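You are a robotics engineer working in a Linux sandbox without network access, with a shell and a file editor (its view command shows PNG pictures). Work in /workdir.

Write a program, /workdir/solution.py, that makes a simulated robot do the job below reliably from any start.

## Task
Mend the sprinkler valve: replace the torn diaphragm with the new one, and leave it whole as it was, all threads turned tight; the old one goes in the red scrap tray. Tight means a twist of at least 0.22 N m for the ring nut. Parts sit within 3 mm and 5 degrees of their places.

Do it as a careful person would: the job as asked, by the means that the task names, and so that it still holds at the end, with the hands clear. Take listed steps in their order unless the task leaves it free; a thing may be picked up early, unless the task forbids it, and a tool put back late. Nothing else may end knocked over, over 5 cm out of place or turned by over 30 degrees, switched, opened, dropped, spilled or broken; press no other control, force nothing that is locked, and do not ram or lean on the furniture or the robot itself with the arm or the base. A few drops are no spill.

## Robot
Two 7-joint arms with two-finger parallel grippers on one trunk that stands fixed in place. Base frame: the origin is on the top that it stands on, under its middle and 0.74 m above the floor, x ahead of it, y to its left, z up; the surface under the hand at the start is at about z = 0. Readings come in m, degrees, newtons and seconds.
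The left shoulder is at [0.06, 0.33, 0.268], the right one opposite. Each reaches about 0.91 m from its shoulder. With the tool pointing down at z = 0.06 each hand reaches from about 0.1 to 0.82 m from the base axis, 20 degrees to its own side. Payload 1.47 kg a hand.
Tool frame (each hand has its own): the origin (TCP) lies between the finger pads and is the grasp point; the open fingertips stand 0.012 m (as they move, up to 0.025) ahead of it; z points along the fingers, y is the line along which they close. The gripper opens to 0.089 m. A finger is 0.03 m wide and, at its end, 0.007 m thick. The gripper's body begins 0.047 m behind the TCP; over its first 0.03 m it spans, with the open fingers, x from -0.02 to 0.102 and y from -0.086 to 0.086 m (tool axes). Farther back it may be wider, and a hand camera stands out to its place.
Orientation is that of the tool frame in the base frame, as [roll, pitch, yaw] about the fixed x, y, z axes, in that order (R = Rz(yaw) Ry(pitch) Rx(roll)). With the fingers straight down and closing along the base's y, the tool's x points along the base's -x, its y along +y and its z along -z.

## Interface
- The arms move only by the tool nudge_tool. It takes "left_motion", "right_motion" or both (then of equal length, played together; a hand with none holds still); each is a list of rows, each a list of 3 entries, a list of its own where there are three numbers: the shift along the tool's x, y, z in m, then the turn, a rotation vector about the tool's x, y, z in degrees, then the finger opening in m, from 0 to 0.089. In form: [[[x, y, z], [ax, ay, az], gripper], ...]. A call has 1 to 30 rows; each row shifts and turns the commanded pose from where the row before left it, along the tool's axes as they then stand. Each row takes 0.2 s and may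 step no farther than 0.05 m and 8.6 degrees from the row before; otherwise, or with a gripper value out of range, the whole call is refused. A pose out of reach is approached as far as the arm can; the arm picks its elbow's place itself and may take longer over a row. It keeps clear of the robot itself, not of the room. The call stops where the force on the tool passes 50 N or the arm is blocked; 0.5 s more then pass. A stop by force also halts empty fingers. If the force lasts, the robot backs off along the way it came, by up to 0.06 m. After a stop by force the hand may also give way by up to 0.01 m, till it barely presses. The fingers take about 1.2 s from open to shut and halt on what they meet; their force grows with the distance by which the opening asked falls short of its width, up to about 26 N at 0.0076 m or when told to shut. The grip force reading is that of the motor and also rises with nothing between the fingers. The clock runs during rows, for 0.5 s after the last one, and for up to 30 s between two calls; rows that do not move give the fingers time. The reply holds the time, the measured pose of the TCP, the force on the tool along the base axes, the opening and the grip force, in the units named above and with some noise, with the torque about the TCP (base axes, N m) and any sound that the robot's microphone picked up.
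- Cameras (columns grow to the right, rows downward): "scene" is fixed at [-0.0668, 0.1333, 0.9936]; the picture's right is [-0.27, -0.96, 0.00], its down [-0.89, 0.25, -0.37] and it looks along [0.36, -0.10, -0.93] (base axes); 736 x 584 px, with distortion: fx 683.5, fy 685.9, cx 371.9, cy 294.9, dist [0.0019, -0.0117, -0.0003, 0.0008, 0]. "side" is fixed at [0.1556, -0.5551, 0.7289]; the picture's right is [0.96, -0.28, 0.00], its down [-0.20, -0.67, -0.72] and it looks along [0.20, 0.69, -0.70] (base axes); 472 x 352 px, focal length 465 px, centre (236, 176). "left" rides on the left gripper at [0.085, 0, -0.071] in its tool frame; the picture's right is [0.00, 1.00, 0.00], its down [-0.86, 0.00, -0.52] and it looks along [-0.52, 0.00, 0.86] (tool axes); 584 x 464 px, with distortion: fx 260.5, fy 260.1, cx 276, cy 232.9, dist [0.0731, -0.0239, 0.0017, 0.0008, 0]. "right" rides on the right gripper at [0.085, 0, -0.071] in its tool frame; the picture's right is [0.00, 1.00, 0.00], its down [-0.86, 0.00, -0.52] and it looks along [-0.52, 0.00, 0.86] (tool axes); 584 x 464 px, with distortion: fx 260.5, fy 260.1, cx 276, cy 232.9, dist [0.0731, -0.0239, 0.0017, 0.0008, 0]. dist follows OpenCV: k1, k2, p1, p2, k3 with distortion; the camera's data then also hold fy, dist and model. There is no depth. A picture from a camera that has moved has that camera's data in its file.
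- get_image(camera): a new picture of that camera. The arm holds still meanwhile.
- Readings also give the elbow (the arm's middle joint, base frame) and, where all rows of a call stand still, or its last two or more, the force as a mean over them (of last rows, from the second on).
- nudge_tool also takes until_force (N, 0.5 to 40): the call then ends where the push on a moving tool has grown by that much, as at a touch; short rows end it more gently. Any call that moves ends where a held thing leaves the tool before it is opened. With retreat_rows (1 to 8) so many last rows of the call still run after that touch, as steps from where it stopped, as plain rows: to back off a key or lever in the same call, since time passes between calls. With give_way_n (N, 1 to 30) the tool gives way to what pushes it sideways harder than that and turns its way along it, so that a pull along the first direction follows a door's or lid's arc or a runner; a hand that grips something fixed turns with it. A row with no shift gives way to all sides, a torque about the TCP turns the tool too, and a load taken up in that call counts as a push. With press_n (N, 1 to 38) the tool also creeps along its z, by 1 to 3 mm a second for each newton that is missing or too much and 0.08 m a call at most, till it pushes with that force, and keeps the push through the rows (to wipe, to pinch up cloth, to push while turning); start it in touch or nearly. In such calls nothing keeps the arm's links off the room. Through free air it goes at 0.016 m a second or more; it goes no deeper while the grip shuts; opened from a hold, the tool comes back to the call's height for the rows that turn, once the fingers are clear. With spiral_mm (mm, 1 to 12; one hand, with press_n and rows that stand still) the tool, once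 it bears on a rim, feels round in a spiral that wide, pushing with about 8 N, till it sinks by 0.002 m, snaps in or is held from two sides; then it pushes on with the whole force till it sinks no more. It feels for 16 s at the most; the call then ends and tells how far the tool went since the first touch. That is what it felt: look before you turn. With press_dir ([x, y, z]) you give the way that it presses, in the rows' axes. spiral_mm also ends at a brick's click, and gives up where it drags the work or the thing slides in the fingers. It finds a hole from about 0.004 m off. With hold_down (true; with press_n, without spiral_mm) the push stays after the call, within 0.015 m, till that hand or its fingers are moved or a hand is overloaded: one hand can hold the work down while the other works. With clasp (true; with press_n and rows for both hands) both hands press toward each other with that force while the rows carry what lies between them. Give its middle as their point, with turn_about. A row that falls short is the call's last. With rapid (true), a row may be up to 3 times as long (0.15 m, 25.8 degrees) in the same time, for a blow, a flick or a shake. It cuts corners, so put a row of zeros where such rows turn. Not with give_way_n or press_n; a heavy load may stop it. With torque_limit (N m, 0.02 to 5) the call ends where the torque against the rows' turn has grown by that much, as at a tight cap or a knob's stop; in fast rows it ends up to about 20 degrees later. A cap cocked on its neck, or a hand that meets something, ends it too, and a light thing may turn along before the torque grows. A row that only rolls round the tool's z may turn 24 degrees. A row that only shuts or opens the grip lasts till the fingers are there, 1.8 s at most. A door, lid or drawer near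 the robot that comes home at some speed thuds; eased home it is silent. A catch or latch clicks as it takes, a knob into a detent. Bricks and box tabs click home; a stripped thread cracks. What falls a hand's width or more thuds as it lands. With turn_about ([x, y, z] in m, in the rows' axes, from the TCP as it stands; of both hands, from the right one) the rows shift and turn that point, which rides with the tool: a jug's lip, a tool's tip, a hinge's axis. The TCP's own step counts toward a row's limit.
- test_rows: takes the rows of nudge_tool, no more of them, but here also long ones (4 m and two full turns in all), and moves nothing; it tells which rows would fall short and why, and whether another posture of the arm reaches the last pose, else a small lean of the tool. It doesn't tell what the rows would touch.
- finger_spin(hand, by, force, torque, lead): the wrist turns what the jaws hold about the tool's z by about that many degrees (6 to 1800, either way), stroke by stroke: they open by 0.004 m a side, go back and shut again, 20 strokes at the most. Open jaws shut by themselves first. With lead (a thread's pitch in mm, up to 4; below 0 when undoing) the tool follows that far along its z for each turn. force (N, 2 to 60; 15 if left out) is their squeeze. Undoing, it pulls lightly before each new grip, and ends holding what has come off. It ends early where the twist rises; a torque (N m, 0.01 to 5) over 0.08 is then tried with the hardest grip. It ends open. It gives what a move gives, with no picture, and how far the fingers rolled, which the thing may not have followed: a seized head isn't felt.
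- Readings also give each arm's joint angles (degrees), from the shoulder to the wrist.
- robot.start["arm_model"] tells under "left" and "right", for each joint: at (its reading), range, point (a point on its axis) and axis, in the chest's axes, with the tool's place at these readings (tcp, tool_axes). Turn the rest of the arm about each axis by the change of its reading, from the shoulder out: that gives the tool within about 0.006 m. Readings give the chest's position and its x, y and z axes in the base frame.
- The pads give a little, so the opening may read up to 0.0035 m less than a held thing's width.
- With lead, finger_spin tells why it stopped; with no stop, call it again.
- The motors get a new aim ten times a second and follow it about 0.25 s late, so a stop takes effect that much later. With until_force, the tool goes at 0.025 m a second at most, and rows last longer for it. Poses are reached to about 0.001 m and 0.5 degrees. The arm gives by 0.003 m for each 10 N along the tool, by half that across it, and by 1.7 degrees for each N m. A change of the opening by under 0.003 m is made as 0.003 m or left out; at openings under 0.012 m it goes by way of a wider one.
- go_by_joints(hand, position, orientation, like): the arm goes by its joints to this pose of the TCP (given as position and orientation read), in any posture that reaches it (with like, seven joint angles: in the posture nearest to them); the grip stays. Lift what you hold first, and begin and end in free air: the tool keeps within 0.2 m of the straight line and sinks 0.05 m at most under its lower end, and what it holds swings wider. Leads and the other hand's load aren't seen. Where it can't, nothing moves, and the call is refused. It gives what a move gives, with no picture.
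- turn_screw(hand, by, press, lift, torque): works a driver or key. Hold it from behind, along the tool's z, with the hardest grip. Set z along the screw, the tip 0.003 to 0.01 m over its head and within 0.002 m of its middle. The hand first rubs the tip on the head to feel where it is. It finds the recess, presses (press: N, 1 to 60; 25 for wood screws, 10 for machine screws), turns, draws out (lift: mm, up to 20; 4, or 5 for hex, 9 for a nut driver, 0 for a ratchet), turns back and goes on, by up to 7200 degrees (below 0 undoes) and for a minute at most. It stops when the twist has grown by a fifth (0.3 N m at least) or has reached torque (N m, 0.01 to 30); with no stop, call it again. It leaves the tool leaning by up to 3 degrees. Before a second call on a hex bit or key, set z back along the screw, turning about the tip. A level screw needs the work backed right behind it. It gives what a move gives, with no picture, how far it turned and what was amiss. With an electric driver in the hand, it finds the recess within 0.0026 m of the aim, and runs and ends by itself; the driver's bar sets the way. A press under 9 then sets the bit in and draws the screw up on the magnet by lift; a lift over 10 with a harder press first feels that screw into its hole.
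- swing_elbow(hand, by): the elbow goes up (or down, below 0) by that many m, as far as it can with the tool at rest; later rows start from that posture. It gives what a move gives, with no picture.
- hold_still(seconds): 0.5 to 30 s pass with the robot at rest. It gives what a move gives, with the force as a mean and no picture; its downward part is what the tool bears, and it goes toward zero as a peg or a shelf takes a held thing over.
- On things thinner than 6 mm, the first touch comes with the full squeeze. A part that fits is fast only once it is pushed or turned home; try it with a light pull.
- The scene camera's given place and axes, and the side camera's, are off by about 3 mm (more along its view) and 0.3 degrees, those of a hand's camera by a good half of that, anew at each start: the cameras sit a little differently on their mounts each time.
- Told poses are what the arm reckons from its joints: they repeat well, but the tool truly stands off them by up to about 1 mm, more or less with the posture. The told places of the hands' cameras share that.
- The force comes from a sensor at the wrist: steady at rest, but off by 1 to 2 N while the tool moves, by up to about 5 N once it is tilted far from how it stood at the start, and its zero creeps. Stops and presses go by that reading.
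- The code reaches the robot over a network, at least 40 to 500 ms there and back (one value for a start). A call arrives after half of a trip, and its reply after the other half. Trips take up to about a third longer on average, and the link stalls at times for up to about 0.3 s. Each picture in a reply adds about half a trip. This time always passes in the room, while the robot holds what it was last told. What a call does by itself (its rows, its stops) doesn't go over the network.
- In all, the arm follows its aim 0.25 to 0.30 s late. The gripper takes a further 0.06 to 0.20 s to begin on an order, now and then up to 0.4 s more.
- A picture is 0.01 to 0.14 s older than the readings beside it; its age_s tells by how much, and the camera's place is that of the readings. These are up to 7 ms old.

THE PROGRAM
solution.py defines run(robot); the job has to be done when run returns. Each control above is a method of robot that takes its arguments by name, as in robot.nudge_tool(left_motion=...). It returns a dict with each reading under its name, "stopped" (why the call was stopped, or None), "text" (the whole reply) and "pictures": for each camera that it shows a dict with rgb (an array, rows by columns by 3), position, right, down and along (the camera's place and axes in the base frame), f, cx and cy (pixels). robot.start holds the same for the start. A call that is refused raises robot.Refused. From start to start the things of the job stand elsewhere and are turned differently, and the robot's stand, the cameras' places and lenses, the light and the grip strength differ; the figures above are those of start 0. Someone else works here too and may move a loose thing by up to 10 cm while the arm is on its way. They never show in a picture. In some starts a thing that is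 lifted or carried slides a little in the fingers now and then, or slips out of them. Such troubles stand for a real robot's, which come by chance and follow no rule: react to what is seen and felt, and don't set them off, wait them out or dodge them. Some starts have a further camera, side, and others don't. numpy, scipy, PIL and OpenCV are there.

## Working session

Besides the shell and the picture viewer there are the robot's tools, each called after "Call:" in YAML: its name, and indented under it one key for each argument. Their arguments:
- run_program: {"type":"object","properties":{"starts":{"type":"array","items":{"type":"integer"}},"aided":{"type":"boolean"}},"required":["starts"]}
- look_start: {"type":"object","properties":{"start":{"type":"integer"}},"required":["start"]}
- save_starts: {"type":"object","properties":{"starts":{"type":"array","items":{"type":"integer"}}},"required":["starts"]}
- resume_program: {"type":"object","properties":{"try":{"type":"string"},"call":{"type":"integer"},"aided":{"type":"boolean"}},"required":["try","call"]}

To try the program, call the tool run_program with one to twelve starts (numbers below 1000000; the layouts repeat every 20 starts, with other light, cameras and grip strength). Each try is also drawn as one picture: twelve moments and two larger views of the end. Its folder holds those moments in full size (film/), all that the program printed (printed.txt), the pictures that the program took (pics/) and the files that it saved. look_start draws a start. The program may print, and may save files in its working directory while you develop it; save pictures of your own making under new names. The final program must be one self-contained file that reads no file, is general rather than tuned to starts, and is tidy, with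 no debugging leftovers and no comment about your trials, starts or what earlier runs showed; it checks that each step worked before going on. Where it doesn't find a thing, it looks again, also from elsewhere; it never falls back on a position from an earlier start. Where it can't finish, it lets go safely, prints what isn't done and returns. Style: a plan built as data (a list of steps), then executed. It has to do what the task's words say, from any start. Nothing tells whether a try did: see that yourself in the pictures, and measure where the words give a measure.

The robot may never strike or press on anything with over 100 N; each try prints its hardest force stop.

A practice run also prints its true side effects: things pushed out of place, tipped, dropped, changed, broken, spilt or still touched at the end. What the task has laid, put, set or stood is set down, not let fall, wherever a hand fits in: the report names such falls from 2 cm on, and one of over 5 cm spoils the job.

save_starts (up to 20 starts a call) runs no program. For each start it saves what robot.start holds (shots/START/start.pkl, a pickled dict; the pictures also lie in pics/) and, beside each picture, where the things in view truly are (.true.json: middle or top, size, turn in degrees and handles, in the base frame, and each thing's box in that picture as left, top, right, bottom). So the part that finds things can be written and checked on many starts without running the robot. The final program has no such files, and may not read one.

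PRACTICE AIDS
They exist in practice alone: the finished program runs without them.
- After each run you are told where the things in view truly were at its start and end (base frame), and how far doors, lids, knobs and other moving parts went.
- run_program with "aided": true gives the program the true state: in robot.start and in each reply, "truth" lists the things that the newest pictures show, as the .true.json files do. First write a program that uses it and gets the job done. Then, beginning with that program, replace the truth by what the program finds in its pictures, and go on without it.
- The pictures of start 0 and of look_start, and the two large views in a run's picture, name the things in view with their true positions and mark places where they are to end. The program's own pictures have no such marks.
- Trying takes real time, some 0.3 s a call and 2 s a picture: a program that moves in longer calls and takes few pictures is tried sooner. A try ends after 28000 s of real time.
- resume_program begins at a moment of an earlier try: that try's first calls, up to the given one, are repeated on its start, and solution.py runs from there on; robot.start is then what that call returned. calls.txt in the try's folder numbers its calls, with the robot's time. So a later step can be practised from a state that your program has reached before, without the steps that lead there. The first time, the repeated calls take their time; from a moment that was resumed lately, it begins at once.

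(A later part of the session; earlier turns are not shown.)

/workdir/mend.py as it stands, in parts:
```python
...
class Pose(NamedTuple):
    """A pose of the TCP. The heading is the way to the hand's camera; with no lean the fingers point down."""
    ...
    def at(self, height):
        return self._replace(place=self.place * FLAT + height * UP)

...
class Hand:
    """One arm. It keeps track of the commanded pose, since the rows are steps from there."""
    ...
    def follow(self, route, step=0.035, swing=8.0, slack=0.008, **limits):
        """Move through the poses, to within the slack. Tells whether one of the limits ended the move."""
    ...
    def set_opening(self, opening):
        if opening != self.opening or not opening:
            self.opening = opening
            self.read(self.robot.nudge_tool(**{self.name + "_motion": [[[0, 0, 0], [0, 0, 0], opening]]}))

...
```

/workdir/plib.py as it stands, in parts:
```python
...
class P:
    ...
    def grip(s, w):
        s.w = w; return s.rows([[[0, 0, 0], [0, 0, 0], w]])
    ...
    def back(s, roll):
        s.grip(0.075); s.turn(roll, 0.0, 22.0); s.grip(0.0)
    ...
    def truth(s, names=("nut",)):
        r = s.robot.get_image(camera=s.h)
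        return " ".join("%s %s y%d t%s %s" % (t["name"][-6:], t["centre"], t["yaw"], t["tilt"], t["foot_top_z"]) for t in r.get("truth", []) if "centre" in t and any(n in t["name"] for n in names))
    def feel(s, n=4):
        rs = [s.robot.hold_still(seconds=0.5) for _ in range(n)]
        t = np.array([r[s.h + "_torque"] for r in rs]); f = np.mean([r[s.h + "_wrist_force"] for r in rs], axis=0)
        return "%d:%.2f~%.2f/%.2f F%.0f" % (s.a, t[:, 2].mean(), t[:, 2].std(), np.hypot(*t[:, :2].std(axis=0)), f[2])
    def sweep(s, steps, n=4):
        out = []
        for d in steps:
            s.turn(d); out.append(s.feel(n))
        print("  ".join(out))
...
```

```bash
cd /workdir && sed -n 520,900p mend.py
```

```text
        """Whether the arm is neither folded up nor stretched out at a pose."""
        return 0.27 < np.linalg.norm(pose.wrist() - SHOULDERS[self.name] - SHOULDER_HEIGHT * UP) < 0.66

    def headings(self, place, liked=None, step=15):
        """The headings that the wrist allows at a place, in steps from the one that is liked, the nearest first."""
        outward, liked = self.outward(place), self.pose.heading if liked is None else liked
        allowed = [liked + angle for angle in range(-720, 721, step) if abs(liked + angle - outward) < 166]
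        return sorted(allowed, key=lambda heading: abs(heading - liked) + 360 * (abs(heading - outward) > 140))

    def rows(self, poses):
        rows, place, axes = [], self.pose.place, self.aim_axes
        for pose in poses:
            spin = Rotation.from_matrix(axes.T @ pose.axes()).as_rotvec(degrees=True)
            rows.append([(axes.T @ (pose.place - place)).tolist(), spin.tolist(), self.opening])
            place, axes = pose.place, pose.axes()
        return {self.name + "_motion": rows}

    def reaches(self, route):
        return "every row is in reach" in self.robot.test_rows(**self.rows(through(self.pose, route, 1.0, 120)))["text"]

    def follow(self, route, step=0.035, swing=8.0, slack=0.008, **limits):
        """Move through the poses, to within the slack. Tells whether one of the limits ended the move."""
        poses = through(self.pose, route, step, swing)
        for first in range(0, len(poses), 30):
            start, part = self.pose, poses[first:first + 30]
            stopped = self.read(self.robot.nudge_tool(**self.rows(part), **limits))["stopped"]
            self.pose, self.aim_axes = part[-1], part[-1].axes()
            miss = Rotation.from_matrix(self.axes @ self.aim_axes.T).as_rotvec()
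            short = max(np.linalg.norm(self.place - self.pose.place), 0.08 * np.linalg.norm(miss))
            if stopped or short > 0.008:
                self.find_aim([start] + through(start, part, 0.0005, 1.0))
            self.check_load()
            if stopped and limits:
                return True
            if stopped or short > slack:
                raise Stuck(self)
        if short <= 0.008 and (self.load or self.opening):
            self.pose = self.pose._replace(place=self.pose.place + 0.35 * (self.place - self.pose.place))
            self.aim_axes = Rotation.from_rotvec(0.35 * miss).as_matrix() @ self.aim_axes
        return False

    def travel(self, route):
        try:
            self.follow(route, step=0.03)
        finally:
            self.trail += route[:1 + np.argmin([self.pose.apart(pose) for pose in route])]

    def back_out(self):
        """Go back a stretch of the way by which the hand came."""
        way, self.trail = self.trail[:-8:-1], self.trail[:-6]
        if way:
            self.follow(way, step=0.005, swing=4.0, until_force=6)

    def tuck_elbow(self):
        """Swing the elbow outward with the hand at rest, which turns the shoulder out of the other arm's way."""
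        if self.joints[0] < 15:
            orientation = Rotation.from_matrix(self.aim_axes).as_euler("xyz", degrees=True)
            with contextlib.suppress(self.robot.Refused):
                self.read(self.robot.go_by_joints(hand=self.name, position=self.pose.place.tolist(),
                                                  orientation=orientation.tolist(), like=TUCKED + [self.joints[6]]))
            self.find_aim([self.pose])

    def roll_to(self, goal):
        """Shift to a pose nearby, then roll to its heading with the fingers open."""
        if self.follow([goal._replace(heading=self.pose.heading), goal], step=0.004, swing=22.0, torque_limit=1.0):
            raise Retry("the fingers met something")

    def lower(self, goal, beyond=0.03):
        """Go gently down onto a pose, or beyond it, until something bears. Gives how far above the pose that was."""
        for _ in range(2):
            near = goal.at(min(self.pose.place[2], goal.place[2] + 0.014))
            descent = through(self.pose, [goal.at(self.pose.place[2]), near], 0.005, 8.0)
            self.follow(descent + between(near, goal.raised(-beyond), 0.002, 8.0), until_force=4)
            gap = self.place[2] - goal.place[2]
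            if gap < 0.002:
                break
        return gap

    def feel_in(self):
        """Feel round in a spiral with the load bearing. Tells whether it sank in or is held from the sides."""
        reply = self.read(self.robot.nudge_tool(**self.rows([self.pose] * 2), press_n=8, spiral_mm=4))
        self.find_aim([self.pose], within=0.0)
        self.check_load()
        return "sank and bears again" in reply["text"]

    def is_caught(self):
        """Ease the load off what it bears on and pull lightly. Tells whether it is held there."""
        self.follow([self.pose.raised(0.004)], step=0.002)
        return self.follow([self.pose.raised(0.012)], step=0.002, until_force=6)

    def set_opening(self, opening):
        if opening != self.opening or not opening:
            self.opening = opening
            self.read(self.robot.nudge_tool(**{self.name + "_motion": [[[0, 0, 0], [0, 0, 0], opening]]}))

    def grip(self, part):
        """Shut the fingers. Tells whether they hold the part.
        A fallen one may be askew and so wider; off the valve, where nothing else is near, any width will do."""
        self.set_opening(0.0)
        excess = self.width - part.grip.width
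        return abs(excess) < 0.003 or part.fallen and (excess > 0 or not part.seated and self.width > 0.005)

    def take_up(self, part):
        """Note how a gripped part sits in the fingers."""
        self.load, self.load_width, part.seated = part, self.width, False
        self.load_foot = self.axes.T @ (part.place - self.place) * [1, part.fallen, 1]
        self.load_axes = self.pose.axes().T @ part.axes

    def load_pose(self):
        return self.place + self.axes @ self.load_foot, self.pose.axes() @ self.load_axes

    def upright_lean(self):
        """The lean at which the load stands upright."""
        return round(azimuth(-self.load_axes[[2, 0], 2]))

    def check_load(self):
        """Notice a load that has shifted or gone. A good grip that has shrunk by half is on something else."""
        part = self.load
        if part and abs(self.width - self.load_width) > 0.003:
            self.set_opening(0.0)
            gone = self.width < (0.002 if part.fallen else self.load_width / 2)
            part.fallen, self.load_width = True, self.width
            if gone:
                self.load = None
                part.place, part.axes, part.lost = self.load_pose()[0] * FLAT, np.eye(3), True
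                self.set_opening(part.grip.opening)
                raise Retry("it slipped out of the fingers")

    def points(self, opening):
        """Points on the gripper and on what it holds, in the tool's axes."""
        if not self.load:
            return gripper_points(opening)
        load = corners_of(posed(self.load.shape, self.load_foot, self.load_axes))
        return np.vstack([gripper_points(self.width), gripper_points(opening), load, self.load_foot])

    def arm_points(self, pose):
        """Points under the wrist and the forearm at a pose, in the tool's axes."""
        wrist = pose.wrist() - pose.place
        to_shoulder = SHOULDERS[self.name] + SHOULDER_HEIGHT * UP - pose.wrist()
        span = np.linalg.norm(to_shoulder)
        elbow = wrist + 0.55 * to_shoulder + math.sqrt(max(0.0, 0.33 ** 2 - span ** 2 / 4)) * UP
        points = [drum(0.05, -0.03, -0.03) + at for at in np.linspace(0.45 * wrist, wrist, 4)]
        points += [drum(0.09, -0.06, -0.06) + at for at in np.linspace(wrist, elbow, 8)]
        return np.vstack(points) @ pose.axes()

    def view(self):
        picture = self.robot.get_image(camera=self.name)["pictures"][self.name]
        gripper = posed(fingers(self.width), self.place, self.axes)
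        if self.load:
            gripper += posed(self.load.shape, *self.load_pose())
        return View(picture, self.axes @ self.camera_shift, gripper)


# ---------------------------------------------------------------------------------------------
# The job

class Job:
    def __init__(self, robot):
        self.robot = robot
        self.things = job_things()
        self.valve, self.tray, self.nut = (self.things[name] for name in ("valve", "tray", "ring nut"))
        self.under = {self.things[upper]: self.things[lower] for upper, lower in RESTS_ON.items()}
        self.table = Table()
        self.hands = [Hand(robot, name) for name in SHOULDERS]
        self.main = self.hand = self.hands[0]
        self.strokes = itertools.cycle(STROKES)
        self.stroke = None          # the headings between which the main hand turns the nut
        self.goal = None            # the pose that was last made for
        self.shunned = []           # goals on the way to which the arm got stuck
        self.occupied = []          # spots of the table that turned out not to be free

    # What stands where

    def solids(self, without=None):
        known = [thing for thing in self.things.values() if not thing.lost and thing is not without
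                 and thing is not self.hand.load]
        return [solid for thing in known for solid in thing.solids()]

    def heights(self, margin, without=None):
        return self.table.heights(ROBOT + self.solids(without), margin)

    def put_valve_at(self, place):
        self.valve.shape, self.valve.place = BODY + FITTINGS, place
        for part in self.things.values():
            if part.seated:
                part.place, part.lost = place + (NUT_TIGHT_AT if part is self.nut else part.seat) * UP, False

    def spot(self, thing, view):
        """Find a thing on the table in a picture, and note its place."""
        others = ROBOT + self.solids(without=thing)
        view.ignore([solid for solid in others if not (thing.fallen and solid[0] in ("board", "red"))])
        known, expected = thing.place is not None, thing.axes[:, 2]
        origin = thing.middle() if known else np.array([0.25, 0.0, 0.0])
        zone = self.table.top & (distance_from(origin) < 0.35) if known else distance_from(origin) < 0.5
        best = 0.0
        for quality, place, axes in view.search(thing, zone):
            match = replace(thing, place=place, axes=axes)
            middle = match.middle()
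            radius = np.linalg.norm(corners_of(match.solids()) * FLAT - middle, axis=1).max() + 0.012
            ground = view.share("ground" if thing.fallen else "wood", middle, radius)
            doubt = known * (np.linalg.norm(middle - origin) / 0.2) ** 2 + 0.1 * (axes[:, 2] @ expected < -0.5)
            doubt += sum(np.linalg.norm(middle - miss) < 0.015 for miss in thing.misses)
            score = quality * (1 + ground) / (1 + doubt)
            if quality > 0.45 and ground > (0.6 if thing.colour == "coil" else 0.25) and score > best:
                best, thing.place, thing.axes = score, place, axes
        thing.lost = not best
        self.table.add(view, ROBOT + self.solids())
        return not thing.lost

    def shows_tray(self, view):
        """Whether the tray's floor, and no table, shows around its middle. A sheen may wash out much of its red."""
        red, wood = (view.share(material, self.tray.place + TRAY_FLOOR * UP, 0.028) for material in ("red", "wood"))
        return red > 0.25 and wood < 0.15

    def scene(self):
        return View(self.robot.get_image(camera="scene")["pictures"]["scene"])

    def views_around(self, place):
        """Pictures of a place and its surroundings, from more and more viewpoints."""
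        hand = self.hand
        for away, angle in ((0.0, 0), (0.0, 120), (0.0, 240), (0.12, 0), (0.12, 120), (0.12, 240)):
            over = place * FLAT + turn("z", angle) @ [away, 0, 0] + (0.24 + away) * UP
            liked = nearest_turn(hand.pose.heading + bool(angle) * 120, hand.outward(over))
            if self.approach([Pose(over, heading) for heading in hand.headings(over, liked)[:4]], 0.0, 0.089):
                yield hand.view()
        self.rest(hand)
        yield self.scene()

    def seek(self, thing):
        """Look for a thing on the table. What fell near the valve is first expected in its seat, and felt for."""
        fall, *misses = [np.linalg.norm((place - self.valve.place) * FLAT) for place in (thing.place, *thing.misses)]
        if thing.fallen and fall < 0.1 and min(misses, default=1.0) > 0.005:
            thing.place, thing.axes = self.valve.place + thing.seat * UP, np.eye(3)
            thing.seated, thing.lost = True, False
        elif not any(self.spot(thing, view) for view in self.views_around(thing.place)):
            if thing.fallen or not thing.grips:
                raise GiveUp("it is nowhere to be seen")
            thing.fallen = True
            raise Retry("it is not seen standing, and may have been knocked over")

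    # Getting there

    def rest(self, hand):
        place = np.array([0.28, 0.5 * hand.side, 0.4])
        twist = np.clip(hand.pose.heading - hand.outward(hand.pose.place), -90, 90)
        if hand.place[2] < 0.3:
            hand.follow([hand.pose.at(0.33)], slack=0.03)
        hand.trail = []
        hand.follow([hand.pose.eased(), Pose(place, hand.outward(place) + twist)], slack=0.08)
        beside_valve = not self.valve.lost and np.linalg.norm(self.valve.place - SHOULDERS[hand.name]) < 0.3
        if beside_valve and hand is not self.main:
            hand.tuck_elbow()

    def use(self, hand):
        if hand is not self.hand:
            self.rest(self.hand)
            self.hand = hand

    def with_room(self, goals, opening, without=None, barely=False):
        """Those poses at which gripper and arm fit: first the roomy ones, from which the camera sees the work.
        To fit barely, the gripper needs no margin, and may come down on what is low and sturdy."""
        if not goals:
            return []
        points = gripper_points(opening)
        sight = np.linspace([0.015, 0.0, 0.022], [0.085, 0.0, -0.071], 12)
        solids = self.solids(without)
        room, roomy = self.table.heights(solids, 0.0), self.heights(0.016, without)
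        if barely:
            tight = self.table.heights([solid for solid in solids if solid[0] not in ("board", "red", "grey")], 0.0)
        else:
            tight = self.heights(0.004, without)
        fitting = [goal for goal in goals if goal.place[2] >= lowest(tight, points, goal)
                   and goal.place[2] >= lowest(room, self.hand.arm_points(goal), goal)
                   and all(goal.lean != other.lean or goal.apart(other) > 0.02 for other in self.shunned)]
        return sorted(fitting, key=lambda goal: lowest(roomy, np.vstack([points, sight]), goal) > goal.place[2])

    def ways(self, goal, hover, opening):
        """Paths over all obstacles to above a goal. With a load, those that keep low over open table come first."""
        hand, start = self.hand, self.hand.pose
        heights = np.maximum(self.table.heights(self.solids(), 0.012), 0.01 if hand.load else 0.045)
        points = hand.points(opening)
        middle = (start.place + goal.place) / 2
        corners = [np.array([max(middle[0], 0.26), middle[1], 0.0])]
        if hand.load:
            across = self.valve.axes[:, np.argmax(abs(self.valve.axes[0]))]
            corners += [self.valve.place + side * 0.085 * across for side in (-1, 1)]
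        paths, first, last = [], start.eased(), goal.eased()
        for via in [[]] + [[end._replace(place=corner)] for corner in corners for end in (first, last)]:
            route = [pose.at(start.place[2]) for pose in (first, *via, last, goal)]
            path = [start] + through(start, route, 0.013, 4.0)
            floors = [lowest(heights, points, pose) + 0.019 for pose in path]
            above = goal.at(max(floors[-1], goal.place[2] + hover))
            paths.append(hug(path, [max(floors[0], start.place[2]), *floors[1:-1], above.place[2]]) + [above])
        if hand.load:
            clutter, depth = 0.02 + blur(np.sqrt(self.heights(0.0)), 0.04 / CELL), points[:, 2].max()
            paths.sort(key=lambda path: sum(clutter[cell(pose.place)] * (pose.place[2] - depth) for pose in path))
        return paths[:4 if hand.load else 3]

    def approach(self, goals, hover, opening):
        """Travel to above the first goal that the arm can reach, and give that goal."""
        hand = self.hand
        for goal in goals:
            for *path, above in self.ways(goal, hover, opening):
                if hand.reaches(path[::math.ceil(len(path) / 20)] + [path[-1], goal]):
                    if not hand.load:
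                        hand.opening = opening
                    self.goal = goal
                    hand.travel([path[0]] + path[:-1:2] + [path[-1], above, above])
                    return goal
        return None

    def grip_pose(self, part, heading, lean=0.0, offset=0.0):
        forward, _, down = Pose(0, heading, lean).axes().T
        dip = 0.015 * abs(forward[2])
        tips = part.place + part.grip.tips * part.axes[:, 2]
        if part.lying:
            tips = tips * FLAT + (0.003 + dip + np.min(corners_of(part.solids())[:, 2])) * UP
        else:
            tips += max(0.0, 0.003 + dip - part.grip.tips) * UP
        return Pose(tips + offset * forward * FLAT - fingertip(part.grip.width) * down, heading, lean)

    def put_pose(self, place, heading):
        """The pose that sets the load down at a place: upright, unless the hand would have to lean too far."""
        hand = self.hand
        righting = hand.pose.lean in RIGHTING_LEANS
        pose = Pose(0, heading, min(hand.upright_lean(), RIGHTING_LEANS[1]) if righting else hand.pose.lean)
        depth = np.min(hand.points(hand.width) @ pose.axes()[2])
        return pose._replace(place=place - pose.axes() @ hand.load_foot * FLAT - (depth - 0.0002) * UP)

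    # Taking and putting

    def take(self, part):
        """Get a part into the fingers and lift it a little."""
        if self.hand.load is part:
            return
        if part.lost:
            self.seek(part)
        seated = part.seated
        goal = self.reach_into_valve(part) if seated else self.reach_for(part)
        hand = self.hand
        if hand.grip(part):
            hand.take_up(part)
            if not hand.follow([hand.pose.raised(0.015)], step=0.005, until_force=12 if part.fallen else 40):
                return
            hand.load = None
            if seated and part is self.nut:     # it has caught on its thread
                part.seated = True
                self.unscrew(part)
                return
        part.misses.append(part.middle())
        part.seated, part.lost, part.fallen = False, True, True
        self.shunned.append(goal)
        hand.set_opening(part.grip.opening)
        hand.follow([hand.pose.raised(0.05)], step=0.01)
        raise Retry("the fingers did not get hold of it")

    def feel_down(self, goal):
        """Lower the open fingers to a pose. Tells whether they met something, and then stops just above that."""
        hand = self.hand
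        blocked = hand.follow([goal.at(hand.pose.place[2]), goal], step=0.004, until_force=5)
        if blocked:
            hand.follow([hand.pose.raised(0.003)])
        return blocked

    def valve_headings(self, liked):
        """The headings to try over the valve, where there is room for those of the stroke."""
        return np.clip(liked, *self.stroke), np.mean(self.stroke), *self.stroke

    def reach_into_valve(self, part):
        self.use(self.main)
        hand = self.hand
        goals = [self.grip_pose(part, heading) for heading in self.valve_headings(hand.pose.heading)]
        goal = self.approach(goals, 0.02, part.grip.opening)
        if not goal:
            raise Retry("the hand cannot get over the valve")
        part.fallen |= self.feel_down(goal)
        return goal

    def grips(self, part, barely):
        """The poses from which the hand could take a part on the table, the best first."""
        hand, along = self.hand, azimuth(-part.axes[:, 2])
```

```bash
cd /workdir && sed -n 900,1311p mend.py
```

```text
        hand, along = self.hand, azimuth(-part.axes[:, 2])
        headings = hand.headings(part.place, part.heading)
        if part.lying:
            if not (barely or part.endwise or part is self.things["torn diaphragm"]):
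                yield from self.with_room(self.righting_grips(part), part.grip.opening, part)
            skews = (90, 70, -70, 45, -45) if part.endwise else (0, 20, -20)
            headings = [heading for skew in skews for heading in hand.headings(part.place, along + skew, 180)]
        offsets = (0.0, 0.007, -0.007, 0.013, -0.013) if part.endwise else (0.0,)
        for lean in (0, 20, -20, 32, -32):
            goals = [self.grip_pose(part, heading, lean, offset) for heading in headings for offset in offsets]
            yield from self.with_room(goals, part.grip.opening, part, barely)

    def righting_grips(self, part):
        """Poses that take a lying part from its top end, so that leaning the other way stands it up."""
        upside_down = part.axes[2, 2] < -0.9
        headings = self.hand.headings(part.place, azimuth(-part.axes[:, 2]), 30 if upside_down else 360)
        return [self.grip_pose(part, heading, RIGHTING_LEANS[0], 0.015) for heading in headings]

    def reach_for(self, part):
        """Bring the open fingers down around a part on the table, looking again on the way."""
        hands = sorted(self.hands, key=lambda hand: hand is not self.hand)
        for hand, barely, endwise in itertools.product(hands, (False, True), sorted({False, part.lying})):
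            self.use(hand)
            part.endwise = endwise
            goal = self.approach(self.grips(part, barely), 0.05, part.grip.opening)
            if goal:
                break
        else:
            self.use(self.main)
            part.misses.append(part.middle())
            part.lost = True
            raise Retry("no hand can get at it")
        expected = replace(part)
        seen = self.spot(part, hand.view())
        shift = part.middle() - expected.middle()
        alike = abs(part.axes[:, 2] @ expected.axes[:, 2]) > 0.9
        if part.fallen and (not seen or 0.006 * (not part.misses) <= np.linalg.norm(shift) < 0.025):
            shift = np.zeros(3)     # what rests on something seems to shift when it is seen aslant
        elif not (seen and alike and np.linalg.norm(shift) < 0.006):
            raise Retry("it is not where it was")
        part.place, part.axes, part.lost = expected.place + shift, expected.axes, False
        goal = goal._replace(place=goal.place + shift)
        blocked = self.feel_down(goal)
        if not part.fallen:
            quality, place, _ = hand.view().fit(part.shape, part.place, part.axes)
            if blocked or part.doubts < 2 and (quality < 0.3 or np.linalg.norm(place - part.place) > 0.006):
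                part.doubts += 1
                part.lost = part.fallen = True
                hand.follow([goal.raised(0.05)], step=0.01)
                raise Retry("it is not between the fingers")
            if not goal.lean:
                self.centre_in_fingers(part, goal)
        return goal

    def centre_in_fingers(self, part, goal):
        """Where there is room, squeeze the part once crosswise, which brings it to the middle of the pads."""
        hand = self.hand
        for angle in sorted((90, -90), key=lambda angle: angle * (goal.heading - hand.outward(goal.place))):
            sweep = between(goal, goal._replace(heading=goal.heading + angle), 1.0, 10.0)
            if len(self.with_room(sweep, part.grip.opening, part)) == len(sweep) and hand.reaches(sweep[-1:]):
                hand.roll_to(sweep[-1])
                if hand.grip(part):
                    part.place = part.place + hand.axes[:, 1] * FLAT * (hand.axes[:, 1] @ (hand.place - part.place))
                hand.set_opening(part.grip.opening)
                hand.roll_to(goal)
                return

    def let_go(self, rise=0.045):
        """Open the fingers on a part that has been set down, and rise from it."""
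        hand, part = self.hand, self.hand.load
        hand.set_opening(part.grip.opening)
        axes, hand.load = hand.load_pose()[1], None
        part.axes = turn("z", azimuth(axes[:, 0])) if axes[2, 2] > 0.5 else axes
        hand.follow([hand.pose.raised(rise)], step=0.015)

    def free_spots(self, part):
        """Places with room for the part, within easy reach, those near the hand first."""
        radius = np.abs(corners_of(part.shape)[:, 0]).max()
        heights = self.heights(0.0)
        room, headroom = depth_inside(heights == 0) - radius, depth_inside(heights < 0.07)
        usable = (room > 0.02) & (GRID[..., 0] > 0.1) & (distance_from(np.zeros(3)) > 0.15)
        for hand in self.hands:
            distance = distance_from(SHOULDERS[hand.name])
            usable &= (distance > 0.26) & (distance < 0.64) if hand in (self.main, self.hand) else distance > 0.2
        lanes = [np.linspace(self.valve.place, thing.place, 8) for thing in (self.tray, self.things["new diaphragm"])]
        aside = np.min([distance_from(point) for point in np.vstack(lanes)], axis=0)
        cost = (distance_from(self.hand.place) - 4 * np.minimum(room, 0.06) - 2 * np.minimum(headroom, 0.14)
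                - 2 * np.minimum(aside, 0.07) - 2 * np.minimum(distance_from(self.valve.place), 0.2))
        cost += sum(distance_from(place) < 0.09 for place in self.occupied)
        cost[~usable] = np.inf
        obstacles = self.table.heights(self.solids(), 0.008)
        while np.isfinite(cost.min()):
            place = GRID[np.unravel_index(np.argmin(cost), cost.shape)]
            cost[distance_from(place) < 0.03] = np.inf
            straight = Pose(place + 0.03 * UP, 0.0)     # as the main hand will take it again
            if lowest(obstacles, self.main.arm_points(straight), straight) < straight.place[2]:
                yield place

    def put_poses(self, part):
        """Poses that set the load on a free spot. What stays lying is laid so that it can be stood up from there."""
        hand = self.hand
        for place in self.free_spots(part):
            goals = [self.put_pose(place, heading) for heading in hand.headings(place)]
            goals = [goal for goal in goals if hand.at_ease(goal)
                     and ((goal.axes() @ hand.load_axes)[2, 2] > 0.5 or self.can_right(part, goal))]
            yield from self.with_room(goals, part.grip.opening)[:3]

    def can_right(self, part, goal):
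        hand = self.hand
        laid = replace(part, place=goal.place + goal.axes() @ hand.load_foot, axes=goal.axes() @ hand.load_axes,
                       endwise=False)
        grips = [grip.raised(0.002) for grip in self.righting_grips(laid)
                 if 15 < abs(grip.heading - hand.outward(grip.place)) < 65 and hand.at_ease(grip)]
        return any(hand.reaches([grip.raised(0.1), grip]) for grip in self.with_room(grips, laid.grip.opening))

    def sees_intruder(self, part):
        """Whether the tray or the new diaphragm shows under the held part, where the table was bare before."""
        view = self.hand.view()
        view.ignore(self.solids())
        ground = GRID[(distance_from(self.hand.load_pose()[0]) < 0.055) & (self.heights(0.012) == 0)]
        return any(np.sum(view.sample(colour, ground) > 0.6) > 8 for colour in {"red", "blue"} - {part.colour})

    def put_down(self, part):
        """Set the held part on a free spot of the table."""
        hand = self.hand
        goal = self.approach(self.put_poses(part), 0.02, part.grip.opening)
        if not goal:
            raise GiveUp("there is no free spot for it")
        if self.sees_intruder(part) or hand.lower(goal) > part.play:
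            self.occupied.append(goal.place)
            raise Retry("something is in the way on the table")
        part.place, part.heading, part.misses = hand.load_pose()[0] * FLAT, goal.heading, []
        self.let_go()
        seen = self.spot(part, hand.view())
        part.fallen = not seen or part.lying
        if not seen:
            raise Retry("it does not stand where it was put")

    # The steps of the plan

    def survey(self):
        """Find the valve, the tray and the new diaphragm, map the table, and choose the hand for the work."""
        def overviews():
            yield View(self.robot.start["pictures"]["scene"])
            for hand in self.hands:
                self.rest(hand)
            yield self.scene()
            for hand in self.hands:
                for x, y, twist in ((0.28, 0.12, 120), (0.28, -0.1, 120), (0.3, -0.1, 20), (0.2, -0.1, -70)):
                    place = np.array([x, y * hand.side, 0.38])
                    route = [Pose(place, hand.outward(place) - hand.side * twist)]
                    if hand.reaches(route):
                        hand.follow(route)
                        yield hand.view()
                self.rest(hand)

        wanted = [self.valve, self.tray, self.things["new diaphragm"]]
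        for count, view in enumerate(overviews(), 1):
            for thing in wanted:
                if thing.lost:
                    self.spot(thing, view)
            self.table.add(view, ROBOT + self.solids())
            if count > 1 and not any(thing.lost for thing in wanted):
                break
        else:
            raise GiveUp("the valve, the tray and the new diaphragm were not all found")
        self.put_valve_at(self.valve.place)

        def ease(hand):
            distances = [np.linalg.norm(thing.place - SHOULDERS[hand.name]) for thing in wanted]
            valve, tray, new = (min(distance - 0.2, 0.75 - distance) for distance in distances)
            return min(valve, tray, max(new, 0.025))

        self.main = self.hand = max(self.hands, key=ease)
        for hand in self.hands:
            self.rest(hand)

    def sight_valve(self, headings):
        """Look down on the valve at the first heading that can be reached. Gives its place and the hand's axes."""
        hand = self.hand
        if not self.approach([self.grip_pose(self.nut, heading) for heading in headings], 0.085, 0.08):
            raise Retry("the hand cannot get over the valve")
        view = hand.view()
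        quality, place, _ = view.fit(VALVE_TOP, self.valve.place, reach=0.022)
        if quality < 0.45:
            raise Retry("the valve does not show clearly")
        self.put_valve_at(place)
        self.table.add(view, ROBOT + self.solids())
        return place[:2], hand.axes[:2, :2]

    def next_stroke(self):
        """The next stroke in turn that the hand can make at any height over the valve, clear of the other arm."""
        hand, nut = self.hand, self.nut
        to_other = next(SHOULDERS[other.name] for other in self.hands if other is not hand) - self.valve.place
        margin = 0.008 * to_other / np.linalg.norm(to_other)
        for twists in itertools.islice(self.strokes, len(STROKES)):
            first, last = hand.outward(nut.place) + np.array(twists)
            sweep = [self.grip_pose(nut, heading).raised(0.02) for heading in np.linspace(first, last, 16)]
            start, end = (Pose(sweep[0].place + margin + 0.07 * UP, heading) for heading in (last, first))
            routes = [[start, start.raised(-dip), end.raised(-dip), end] for dip in (0.0, 0.03, 0.06, 0.09)]
            if len(self.with_room(sweep, 0.089, nut)) == len(sweep) and all(map(hand.reaches, routes)):
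                return first, last
        raise GiveUp("there is no room to turn the nut")

    def centre_on_valve(self):
        """Look at the valve from two sides, feel its axis by gripping the nut, and calibrate the camera on it."""
        hand, nut = self.hand, self.nut
        self.sight_valve(hand.headings(nut.place, hand.outward(nut.place), 45))
        self.stroke = first, last = self.next_stroke()
        sightings = [self.sight_valve([heading]) for heading in (last, first)]
        equations = np.vstack([np.hstack([np.eye(2), axes]) for _, axes in sightings])
        axis = np.linalg.solve(equations, np.concatenate([place for place, _ in sightings]))[:2]
        self.put_valve_at(np.append(axis, 0.0))
        touches = []
        for heading in (first + 90, first):
            goal = self.grip_pose(nut, heading)
            hand.roll_to(goal.at(hand.pose.place[2]))
            if hand.follow([goal], step=0.004, until_force=6) or not hand.grip(nut):
                hand.set_opening(0.08)
                raise Retry("the fingers did not close on the nut")
            touches.append((hand.axes[:2, 1], hand.axes[:2, 1] @ hand.place[:2]))
            hand.set_opening(nut.grip.opening)
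        axis = np.linalg.solve(*map(np.array, zip(*touches)))
        self.put_valve_at(np.append(axis, 0.0))
        hand.camera_shift[:2] += np.mean([axes.T @ (axis - place) for place, axes in sightings], axis=0)

    def turn_nut(self, start, end, limit):
        """One stroke on the nut, following its thread. Tells whether the twist reached the limit."""
        hand, nut = self.hand, self.nut
        hand.set_opening(nut.grip.opening)
        hand.roll_to(self.grip_pose(nut, start))
        if not hand.grip(nut):
            hand.set_opening(nut.grip.opening)
            raise Retry("the fingers did not close on the nut")
        goal = self.grip_pose(nut, end).raised(PITCH * (end - start) / 360)
        limited = hand.follow([goal], torque_limit=limit)
        height = nut.place[2] + PITCH * (hand.pose.heading - start) / 360
        nut.place = self.valve.place + np.clip(height, NUT_TIGHT_AT, nut.seat) * UP
        return limited

    def unscrew(self, nut):
        """Turn the nut stroke by stroke until it follows a light pull."""
        hand, (first, last) = self.hand, self.stroke
        if not nut.seated:
            return
        if hand.place[2] > 0.12:
            nut.fallen = False
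            self.reach_into_valve(nut)
            if nut.fallen:
                raise Retry("the fingers did not get down around it")
        for _ in range(math.ceil(MOST_TURNING / (last - first))):
            self.turn_nut(first, last, 1.5)
            start, weight = hand.pose, hand.force[2]
            held = hand.follow([start.raised(0.004)], step=0.001, until_force=6) or hand.force[2] < weight - 3
            if not held and not hand.follow([start.raised(0.016)], step=0.002, until_force=6):
                nut.place = hand.place - (nut.grip.tips + fingertip(nut.grip.width)) * UP
                hand.take_up(nut)
                return
            hand.follow([start], step=0.002, until_force=20)
        raise GiveUp("the nut does not come off")

    def set_aside(self, part):
        self.take(part)
        self.put_down(part)

    def scrap(self, part):
        """Set a part down in the tray."""
        tray = self.tray
        if part.lost:
            self.seek(part)
            if part.place[2] < 0.03 and np.all(abs(tray.axes.T @ (part.place - tray.place))[:2] < [0.042, 0.032]):
                return
        self.take(part)
        hand = self.hand
        if tray.lost:
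            self.seek(tray)
        middle = tray.place + TRAY_FLOOR * UP
        goals = [self.put_pose(middle, heading) for heading in hand.headings(middle)]
        goal = self.approach(self.with_room(goals, part.grip.opening, tray), 0.07, part.grip.opening)
        if not goal:
            self.put_down(part)
            self.use(next(other for other in self.hands if other is not hand))
            raise Retry("this hand cannot reach the tray")
        view = hand.view()
        tray.lost = not (self.spot(tray, view) or self.shows_tray(view))
        if tray.lost or np.linalg.norm((tray.place - middle) * FLAT) > 0.015:
            raise Retry("the tray is not where it was")
        goal = self.put_pose(tray.place + TRAY_FLOOR * UP, goal.heading)
        hand.follow([goal.raised(0.04)], step=0.02)
        gap = hand.lower(goal)
        if gap > part.play or not self.shows_tray(hand.view()):
            hand.follow([goal.raised(0.07)], step=0.01)
            self.spot(tray, hand.view())
            raise Retry("it did not come down inside the tray")
        part.place = hand.load_pose()[0] - gap * UP
        self.let_go()
        if hand.view().fit(part.shape, part.place, part.axes)[0] < 0.4:
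            part.lost = part.fallen = True
            raise Retry("it does not show in the tray")

    def insert(self, part):
        """Put a part in its seat on the valve. If it keeps refusing, the part under it is put in afresh."""
        under = self.under.get(part)
        if under and not under.seated:
            self.insert(under)
        self.take(part)
        if self.hand is not self.main or self.hand.pose.lean or part.fallen:
            self.put_down(part)
            self.use(self.main)
            raise Retry("it has to be taken anew, straight and by the main hand")
        hand, seat = self.hand, self.valve.place + part.seat * UP
        heading, keeps_turn = hand.pose.heading, part is self.things["bonnet"]
        if keeps_turn:
            heading = nearest_turn(heading - azimuth(hand.load_pose()[1][:, 0]), np.mean(self.stroke))
        goals = [self.put_pose(seat, heading) for heading in self.valve_headings(heading)]
        goal = self.approach(goals, 0.02, part.grip.opening)
        if not goal:
            raise Retry("the hand cannot get over the valve")
        if keeps_turn and goal is not goals[0]:
            goal = self.approach(goals[:1], 0.02, part.grip.opening) or goal
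        gap = hand.lower(goal, beyond=0.008)
        sunk = -0.006 < gap < 0.0025 or 0 < gap < 0.013 and hand.feel_in()
        if not sunk and not (part is self.nut and hand.is_caught()):
            hand.follow([hand.pose.raised(0.035)], step=0.005)
            self.put_down(part)
            part.refusals += 1
            if under and part.refusals % 3 == 0:
                under.fallen = True
                self.set_aside(under)
            raise Retry("it did not sink into its seat")
        part.place, part.seated = seat, True
        self.let_go(0.0 if part is self.nut else 0.045)

    def screw_on(self, nut):
        """Set the nut on its thread and turn it until the wrist feels that it is tight."""
        if not nut.seated or nut.place[2] > nut.seat - 0.0005:
            self.insert(nut)
        first, last = self.stroke
        for _ in range(math.ceil(MOST_TURNING / (last - first))):
            if self.turn_nut(last, first, 0.25) and self.nut_is_tight():
                if nut.place[2] < NUT_TIGHT_AT + PITCH:
                    return
                break
        self.unscrew(nut)
        self.put_down(nut)
        raise Retry("the nut did not run down its thread")

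    def nut_is_tight(self):
        hand = self.hand
        hand.set_opening(self.nut.grip.opening)
        hand.roll_to(self.grip_pose(self.nut, np.mean(self.stroke)))
        reply = hand.read(self.robot.finger_spin(hand=hand.name, by=60, force=25, lead=1000 * PITCH, torque=TIGHT))
        hand.find_aim([hand.pose])
        hand.opening = min(hand.width, 0.089)
        return "rose to the torque" in reply["text"]

    def withdraw(self):
        """Take the hand away, and see that the valve is whole."""
        hand = self.hand
        hand.set_opening(0.08)
        hand.follow([self.grip_pose(self.nut, hand.pose.heading).raised(0.085)], step=0.02)
        quality, place, _ = hand.view().fit(VALVE_TOP, self.valve.place)
        hand.follow([hand.pose.at(0.3)])
        if quality < 0.45 or np.linalg.norm(place - self.valve.place) > 0.003:
            raise GiveUp("the closed valve does not look as it did")

    def empty_hand(self):
        if self.hand.load:
            self.put_down(self.hand.load)

    def clear_hand(self):
        """Open the fingers and rise; what is still held is first lowered until it bears."""
        hand = self.hand
        if hand.load:
            hand.lower(hand.pose.at(0.03))
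            self.let_go(0.0)
        hand.set_opening(max(hand.opening, min(hand.width + 0.015, 0.089)))
        hand.follow([hand.pose.at(max(0.3, hand.place[2]))])

    # Doing a step until it has worked

    def do(self, action, name=None):
        trouble = None
        for _ in range(ATTEMPTS):
            try:
                if isinstance(trouble, Stuck):
                    self.shunned += [self.goal] if self.goal else []
                    trouble.hand.back_out()
                return getattr(self, action)(*([self.things[name]] if name else []))
            except Retry as error:
                trouble = error
                print(f"{describe(action, name)}: {trouble}; trying again")
        raise GiveUp(trouble)


def describe(action, name):
    return f"{action.replace('_', ' ')} {name or ''}".strip()


def run(robot):
    job = Job(robot)
    for index, step in enumerate(PLAN):
        try:
            job.do(*step)
        except Exception as trouble:    # whatever stops the job, the hand is first emptied and taken away
            for action in ("empty_hand", "clear_hand"):
                with contextlib.suppress(GiveUp, robot.Refused):
                    job.do(action)
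            print(f"Stopped at '{describe(*step)}': {trouble}.")
            print("Not done: " + ", ".join(describe(*rest) for rest in PLAN[index:]) + ".")
            return
    print("The valve is mended and tight, and the torn diaphragm is in the scrap tray.")
```

```bash
cd /workdir && ls runs | tail -30 && ls runs/055_start248 && sed -n 140,200p runs/055_start248/calls.txt | cut -c1-170
cat > body.py <<'EOF'
def run(robot):
    p = P(robot); p.w = 0.0
    print(p.truth(("nut", "bonnet", "spring", "new")))
    print(p.feel(6))
    p.grip(0.075); p.grip(0.0)
    print(p.feel(6))
    for stroke in range(4):
        p.sweep([8, 16, 25, 25, 25, 25, 25, 25, 25, 25], 4)
        print(p.truth(("nut", "bonnet")))
        p.back(-224)
    p.sweep([8, 8, 8, 8, 8, 8, 8, 8], 4)
    print(p.truth(("nut", "bonnet")))
    p.grip(0.08)
EOF
cat plib.py body.py > solution.py
```

```text
055_start257
055_start258
056_start258
057_start251
059_start258
060_start248
061_start254
062_start255
063_start248
064_start248
065_start258
066_start248
067_start248
068_start248
069_start248
070_start11
070_start18
070_start19
070_start28
070_start31
070_start38
070_start39
070_start48
070_start51
070_start58
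070_start59
070_start8
071_start248
072_start248
073_start248
calls.txt
film
film.png
pics
printed.txt
solution.py
140 271.4 s get_image
141 271.6 s test_rows
142 273.4 s nudge_tool
143 274.9 s nudge_tool
144 276.1 s nudge_tool
145 278.0 s nudge_tool
146 279.5 s nudge_tool
147 280.7 s nudge_tool
148 280.9 s test_rows
149 285.1 s nudge_tool
150 289.4 s nudge_tool
151 290.7 s nudge_tool
152 292.1 s nudge_tool
153 292.3 s test_rows
154 296.1 s nudge_tool
155 296.2 s get_image
156 300.2 s nudge_tool
157 300.3 s get_image
158 300.5 s test_rows
159 302.4 s nudge_tool
160 304.4 s nudge_tool
161 305.6 s nudge_tool
162 307.5 s nudge_tool
163 309.5 s nudge_tool
164 311.0 s nudge_tool
165 311.1 s test_rows
166 316.0 s nudge_tool
167 321.3 s nudge_tool
168 322.6 s nudge_tool
169 323.5 s nudge_tool
170 324.5 s nudge_tool
171 326.5 s nudge_tool
172 332.8 s nudge_tool
173 334.1 s nudge_tool
174 337.1 s nudge_tool
175 339.1 s nudge_tool
176 345.4 s nudge_tool
177 346.7 s nudge_tool
178 349.8 s nudge_tool
179 351.9 s nudge_tool
180 358.1 s nudge_tool
181 359.4 s nudge_tool
182 362.6 s nudge_tool
183 364.6 s nudge_tool
184 370.9 s nudge_tool
185 372.6 s nudge_tool
186 375.6 s nudge_tool
187 377.7 s nudge_tool
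188 380.0 s nudge_tool
189 381.2 s nudge_tool
190 382.7 s nudge_tool
191 395.7 s finger_spin
192 397.0 s nudge_tool
193 398.7 s nudge_tool
194 398.8 s get_image
195 400.3 s nudge_tool
```

Call:
resume_program:
  try: "055_start248"
  call: 167
  aided: true

```text
start 248: the program ran to its end; ended at 641 s after 273 calls; force stops 0; side effects: sv bonnet is still touched; picture: runs/074_start248/film.png
truly, at the start (base frame, m): new diaphragm middle [0.231, -0.328, 0.014], turned -93.0 degrees; valve bonnet middle [0.23, 0.07, 0.107], turned -90.0 degrees; ring nut middle [0.23, 0.07, 0.082], turned -90.0 degrees; red scrap tray top [0.258, -0.146, 0.004], turned -6.0 degrees; leaflet middle [0.485, 0.102, 0.133], turned -99.0 degrees; red scrap tray middle [0.258, -0.146, 0.013], turned -6.0 degrees
truly, at the end (base frame, m): valve bonnet middle [0.23, 0.07, 0.107], turned -121.0 degrees; ring nut middle [0.23, 0.07, 0.082], turned 120.0 degrees; torn diaphragm middle [0.26, -0.146, 0.018], turned -89.0 degrees; red scrap tray top [0.258, -0.146, 0.004], turned -6.0 degrees; red scrap tray middle [0.258, -0.146, 0.013], turned -6.0 degrees; leaflet middle [0.485, 0.102, 0.133], turned -99.0 degrees
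bonnet [0.23, 0.07, 0.107] y-91 t0 [0.075, 0.138] ng nut [0.23, 0.07, 0.089] y-50 t0 [0.08, 0.099]
0:-0.01~0.00/0.01 F-0
0:-0.00~0.00/0.01 F0
8:0.02~0.00/0.01 F-0  24:0.01~0.00/0.01 F0  49:-0.01~0.02/0.01 F-0  74:0.01~0.03/0.05 F2  99:-0.04~0.01/0.07 F1  124:0.01~0.01/0.01 F3  149:0.01~0.02/0.01 F3  174:0.03~0.00/0.02 F3  199:-0.01~0.00/0.01 F3  224:0.03~0.00/0.01 F3
bonnet [0.23, 0.07, 0.107] y-91 t0 [0.075, 0.138] ng nut [0.23, 0.07, 0.088] y86 t0 [0.078, 0.097]
232:0.03~0.00/0.01 F0  248:-0.01~0.00/0.02 F0  273:-0.02~0.00/0.01 F-0  298:0.04~0.00/0.01 F3  323:0.04~0.00/0.01 F2  348:0.01~0.01/0.07 F3  373:0.03~0.00/0.01 F3  398:0.03~0.00/0.01 F2  423:0.01~0.01/0.01 F2  448:0.02~0.00/0.01 F5
bonnet [0.23, 0.07, 0.107] y-91 t0 [0.075, 0.138] ng nut [0.23, 0.07, 0.086] y-138 t0 [0.076, 0.095]
456:0.01~0.00/0.01 F-0  472:0.03~0.00/0.01 F3  497:0.03~0.00/0.01 F3  522:-0.02~0.03/0.03 F2  547:-0.04~0.01/0.16 F2  572:-0.04~0.04/0.05 F3  597:-0.04~0.01/0.03 F3  622:-0.05~0.02/0.02 F3  647:0.00~0.01/0.15 F2  672:0.02~0.01/0.03 F3
bonnet [0.23, 0.07, 0.107] y-91 t0 [0.075, 0.138] ng nut [0.23, 0.07, 0.084] y-2 t0 [0.074, 0.093]
680:0.04~0.01/0.15 F4  696:0.04~0.02/0.38 F-1  721:-0.04~0.03/0.09 F0  746:0.02~0.03/0.07 F-0  771:0.01~0.03/0.19 F1  796:-0.01~0.04/0.22 F2  821:0.04~0.01/0.15 F0  846:-0.00~0.03/0.51 F3  871:0.01~0.01/0.28 F8  896:-0.02~0.01/0.03 F2
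bonnet [0.23, 0.07, 0.107] y-91 t0 [0.075, 0.138] ng nut [0.23, 0.07, 0.082] y136 t0 [0.072, 0.092]
904:-0.02~0.04/0.52 F1  912:0.09~0.09/0.36 F0  920:0.88~0.04/0.02 F-0  928:0.58~0.10/0.24 F1  936:0.69~0.05/0.01 F-0  944:0.74~0.03/0.02 F0  952:0.74~0.03/0.02 F1  960:0.72~0.10/0.06 F1
bonnet [0.229, 0.07, 0.107] y-121 t0 [0.075, 0.138] ng nut [0.23, 0.07, 0.082] y120 t0 [0.072, 0.091]
```

```bash
cd /workdir && sed -n 160,176p runs/055_start258/calls.txt && head -c 300 solution.py && tail -15 solution.py
```

```text
160 302.9 s nudge_tool
161 304.1 s nudge_tool
162 306.0 s nudge_tool
163 308.0 s nudge_tool
164 309.2 s nudge_tool
165 309.4 s test_rows
166 314.7 s nudge_tool
167 320.0 s nudge_tool
168 321.3 s nudge_tool
169 322.1 s nudge_tool
170 323.2 s nudge_tool
171 325.2 s nudge_tool
172 331.5 s nudge_tool
173 332.7 s nudge_tool
174 335.8 s nudge_tool
175 337.8 s nudge_tool
176 344.1 s nudge_tool
import numpy as np
class P:
    def __init__(s, robot):
        s.robot = robot; st = robot.start
        s.h = min(("left", "right"), key=lambda n: st[n + "_position"][2])
        s.w = min(st[s.h + "_grip_width"], 0.089); s.a = 0.0; s.r = st
    def note(s, r):
        s.r = r
        ex = [l for             if room < 1 or s.a > start - 0.1:
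                s.back(-(224 - room)); room = 224
def run(robot):
    p = P(robot); p.w = 0.0
    print(p.truth(("nut", "bonnet", "spring", "new")))
    print(p.feel(6))
    p.grip(0.075); p.grip(0.0)
    print(p.feel(6))
    for stroke in range(4):
        p.sweep([8, 16, 25, 25, 25, 25, 25, 25, 25, 25], 4)
        print(p.truth(("nut", "bonnet")))
        p.back(-224)
    p.sweep([8, 8, 8, 8, 8, 8, 8, 8], 4)
    print(p.truth(("nut", "bonnet")))
    p.grip(0.08)
```

Call:
resume_program:
  try: "055_start258"
  call: 167
  aided: true

```text
start 258: the program ran to its end; ended at 646 s after 273 calls; force stops 0; side effects: sv bonnet is still touched; picture: runs/075_start258/film.png
truly, at the start (base frame, m): new diaphragm middle [0.316, 0.018, 0.014], turned 141.0 degrees; valve bonnet middle [0.23, 0.07, 0.107], turned -90.0 degrees; ring nut middle [0.23, 0.07, 0.082], turned -90.0 degrees; red scrap tray top [0.29, -0.2, 0.004], turned -90.0 degrees; leaflet middle [0.494, 0.038, 0.133], turned -80.0 degrees; red scrap tray middle [0.29, -0.2, 0.013], turned -90.0 degrees
truly, at the end (base frame, m): new diaphragm middle [0.23, 0.07, 0.084], turned 140.0 degrees; valve bonnet middle [0.23, 0.07, 0.107], turned -91.0 degrees; ring nut middle [0.23, 0.07, 0.082], turned 130.0 degrees; torn diaphragm middle [0.291, -0.199, 0.018], turned -89.0 degrees; red scrap tray top [0.29, -0.2, 0.004], turned -90.0 degrees; leaflet middle [0.494, 0.038, 0.133], turned -80.0 degrees; red scrap tray middle [0.29, -0.2, 0.013], turned -90.0 degrees
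phragm [0.23, 0.07, 0.084] y140 t0 [0.07, 0.097] bonnet [0.23, 0.07, 0.107] y-91 t0 [0.075, 0.138] ng nut [0.23, 0.07, 0.089] y-50 t0 [0.08, 0.099]
0:0.00~0.00/0.03 F-0
0:-0.03~0.01/0.05 F0
8:-0.01~0.00/0.01 F-0  24:0.04~0.00/0.02 F2  49:0.04~0.00/0.02 F2  74:0.05~0.00/0.01 F3  99:0.01~0.04/0.42 F1  124:0.02~0.01/0.06 F0  149:0.01~0.02/0.04 F-0  174:-0.01~0.02/0.03 F-0  199:0.02~0.02/0.20 F-0  224:0.03~0.00/0.05 F-0
bonnet [0.23, 0.07, 0.107] y-91 t0 [0.075, 0.138] ng nut [0.23, 0.07, 0.088] y85 t0 [0.078, 0.097]
232:0.03~0.01/0.01 F-1  248:-0.04~0.01/0.02 F-0  273:-0.02~0.00/0.02 F-0  298:0.00~0.00/0.01 F0  323:-0.01~0.04/0.43 F1  348:0.01~0.00/0.02 F-1  373:0.01~0.00/0.03 F-1  398:0.04~0.02/0.04 F-1  423:-0.01~0.02/0.18 F-0  448:0.01~0.04/0.09 F-1
bonnet [0.23, 0.07, 0.107] y-91 t0 [0.075, 0.138] ng nut [0.23, 0.07, 0.086] y-139 t0 [0.076, 0.095]
456:0.02~0.02/0.06 F-0  472:0.02~0.00/0.02 F-1  497:0.04~0.00/0.01 F2  522:0.03~0.00/0.01 F3  547:0.05~0.00/0.06 F3  572:-0.01~0.03/0.09 F3  597:-0.01~0.04/0.12 F3  622:0.04~0.01/0.10 F4  647:0.03~0.00/0.01 F5  672:-0.02~0.02/0.04 F6
bonnet [0.23, 0.07, 0.107] y-91 t0 [0.075, 0.138] ng nut [0.23, 0.07, 0.084] y-3 t0 [0.074, 0.093]
680:0.04~0.00/0.01 F-0  696:0.03~0.00/0.01 F-1  721:-0.03~0.00/0.02 F-1  746:0.05~0.00/0.02 F3  771:0.03~0.01/0.02 F4  796:0.02~0.01/0.01 F3  821:0.01~0.01/0.03 F3  846:0.01~0.00/0.02 F3  871:0.02~0.01/0.02 F3  896:0.34~0.04/0.03 F2
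bonnet [0.23, 0.07, 0.107] y-91 t0 [0.075, 0.138] ng nut [0.23, 0.07, 0.082] y133 t0 [0.072, 0.091]
904:0.52~0.05/0.05 F1  912:0.57~0.03/0.02 F4  920:0.52~0.05/0.07 F-0  928:0.43~0.03/0.02 F0  936:0.59~0.03/0.04 F3  944:0.53~0.02/0.01 F4  952:0.45~0.07/0.15 F4  960:0.49~0.36/0.10 F4
bonnet [0.23, 0.07, 0.107] y-91 t0 [0.075, 0.138] ng nut [0.23, 0.07, 0.082] y129 t0 [0.072, 0.091]
```

```bash
cd /workdir && sed -n 56,72p runs/055_start248/calls.txt | tr '\n' ';'; echo; sed -n 56,72p runs/055_start258/calls.txt | tr '\n' ';'; echo; sed -n 146,154p runs/055_start258/calls.txt | tr '\n' ';'
cat > body.py <<'EOF'
import pickle
def run(robot):
    name = min(("left", "right"), key=lambda n: robot.start[n + "_position"][2])
    hand = Hand(robot, name)
    print(name, hand.place, hand.pose.heading, hand.width)
    hand.set_opening(0.07)
    out = []
    for heading in (-150, -60, 30):
        goal = Pose(np.array([0.23, 0.07, 0.128]), heading)
        hand.follow([goal.at(0.18)]); hand.follow([goal, goal], step=0.01)
        for i in range(4):
            r = robot.get_image(camera=name); out.append((heading, r["pictures"][name], r.get("truth")))
        print(heading, hand.place)
    pickle.dump(out, open("views.pkl", "wb"))
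    hand.follow([hand.pose.at(0.25)])
EOF
cat mend.py plib.py body.py > solution.py
```

```text
56 121.9 s nudge_tool;57 122.1 s test_rows;58 127.2 s nudge_tool;59 127.3 s get_image;60 130.7 s nudge_tool;61 132.0 s nudge_tool;62 133.3 s nudge_tool;63 133.4 s get_image;64 133.7 s test_rows;65 137.7 s nudge_tool;66 140.8 s nudge_tool;67 142.2 s nudge_tool;68 143.7 s nudge_tool;69 143.9 s test_rows;70 148.2 s nudge_tool;71 148.3 s get_image;72 151.7 s nudge_tool;
56 122.4 s nudge_tool;57 122.6 s test_rows;58 127.9 s nudge_tool;59 128.0 s get_image;60 131.6 s nudge_tool;61 132.9 s nudge_tool;62 134.1 s nudge_tool;63 134.3 s get_image;64 134.6 s test_rows;65 138.6 s nudge_tool;66 141.7 s nudge_tool;67 143.2 s nudge_tool;68 144.7 s nudge_tool;69 144.9 s test_rows;70 150.6 s nudge_tool;71 150.7 s get_image;72 154.1 s nudge_tool;
146 276.0 s nudge_tool;147 277.2 s nudge_tool;148 277.4 s test_rows;149 282.5 s nudge_tool;150 286.9 s nudge_tool;151 288.1 s nudge_tool;152 289.4 s nudge_tool;153 289.6 s test_rows;154 294.2 s nudge_tool;
```

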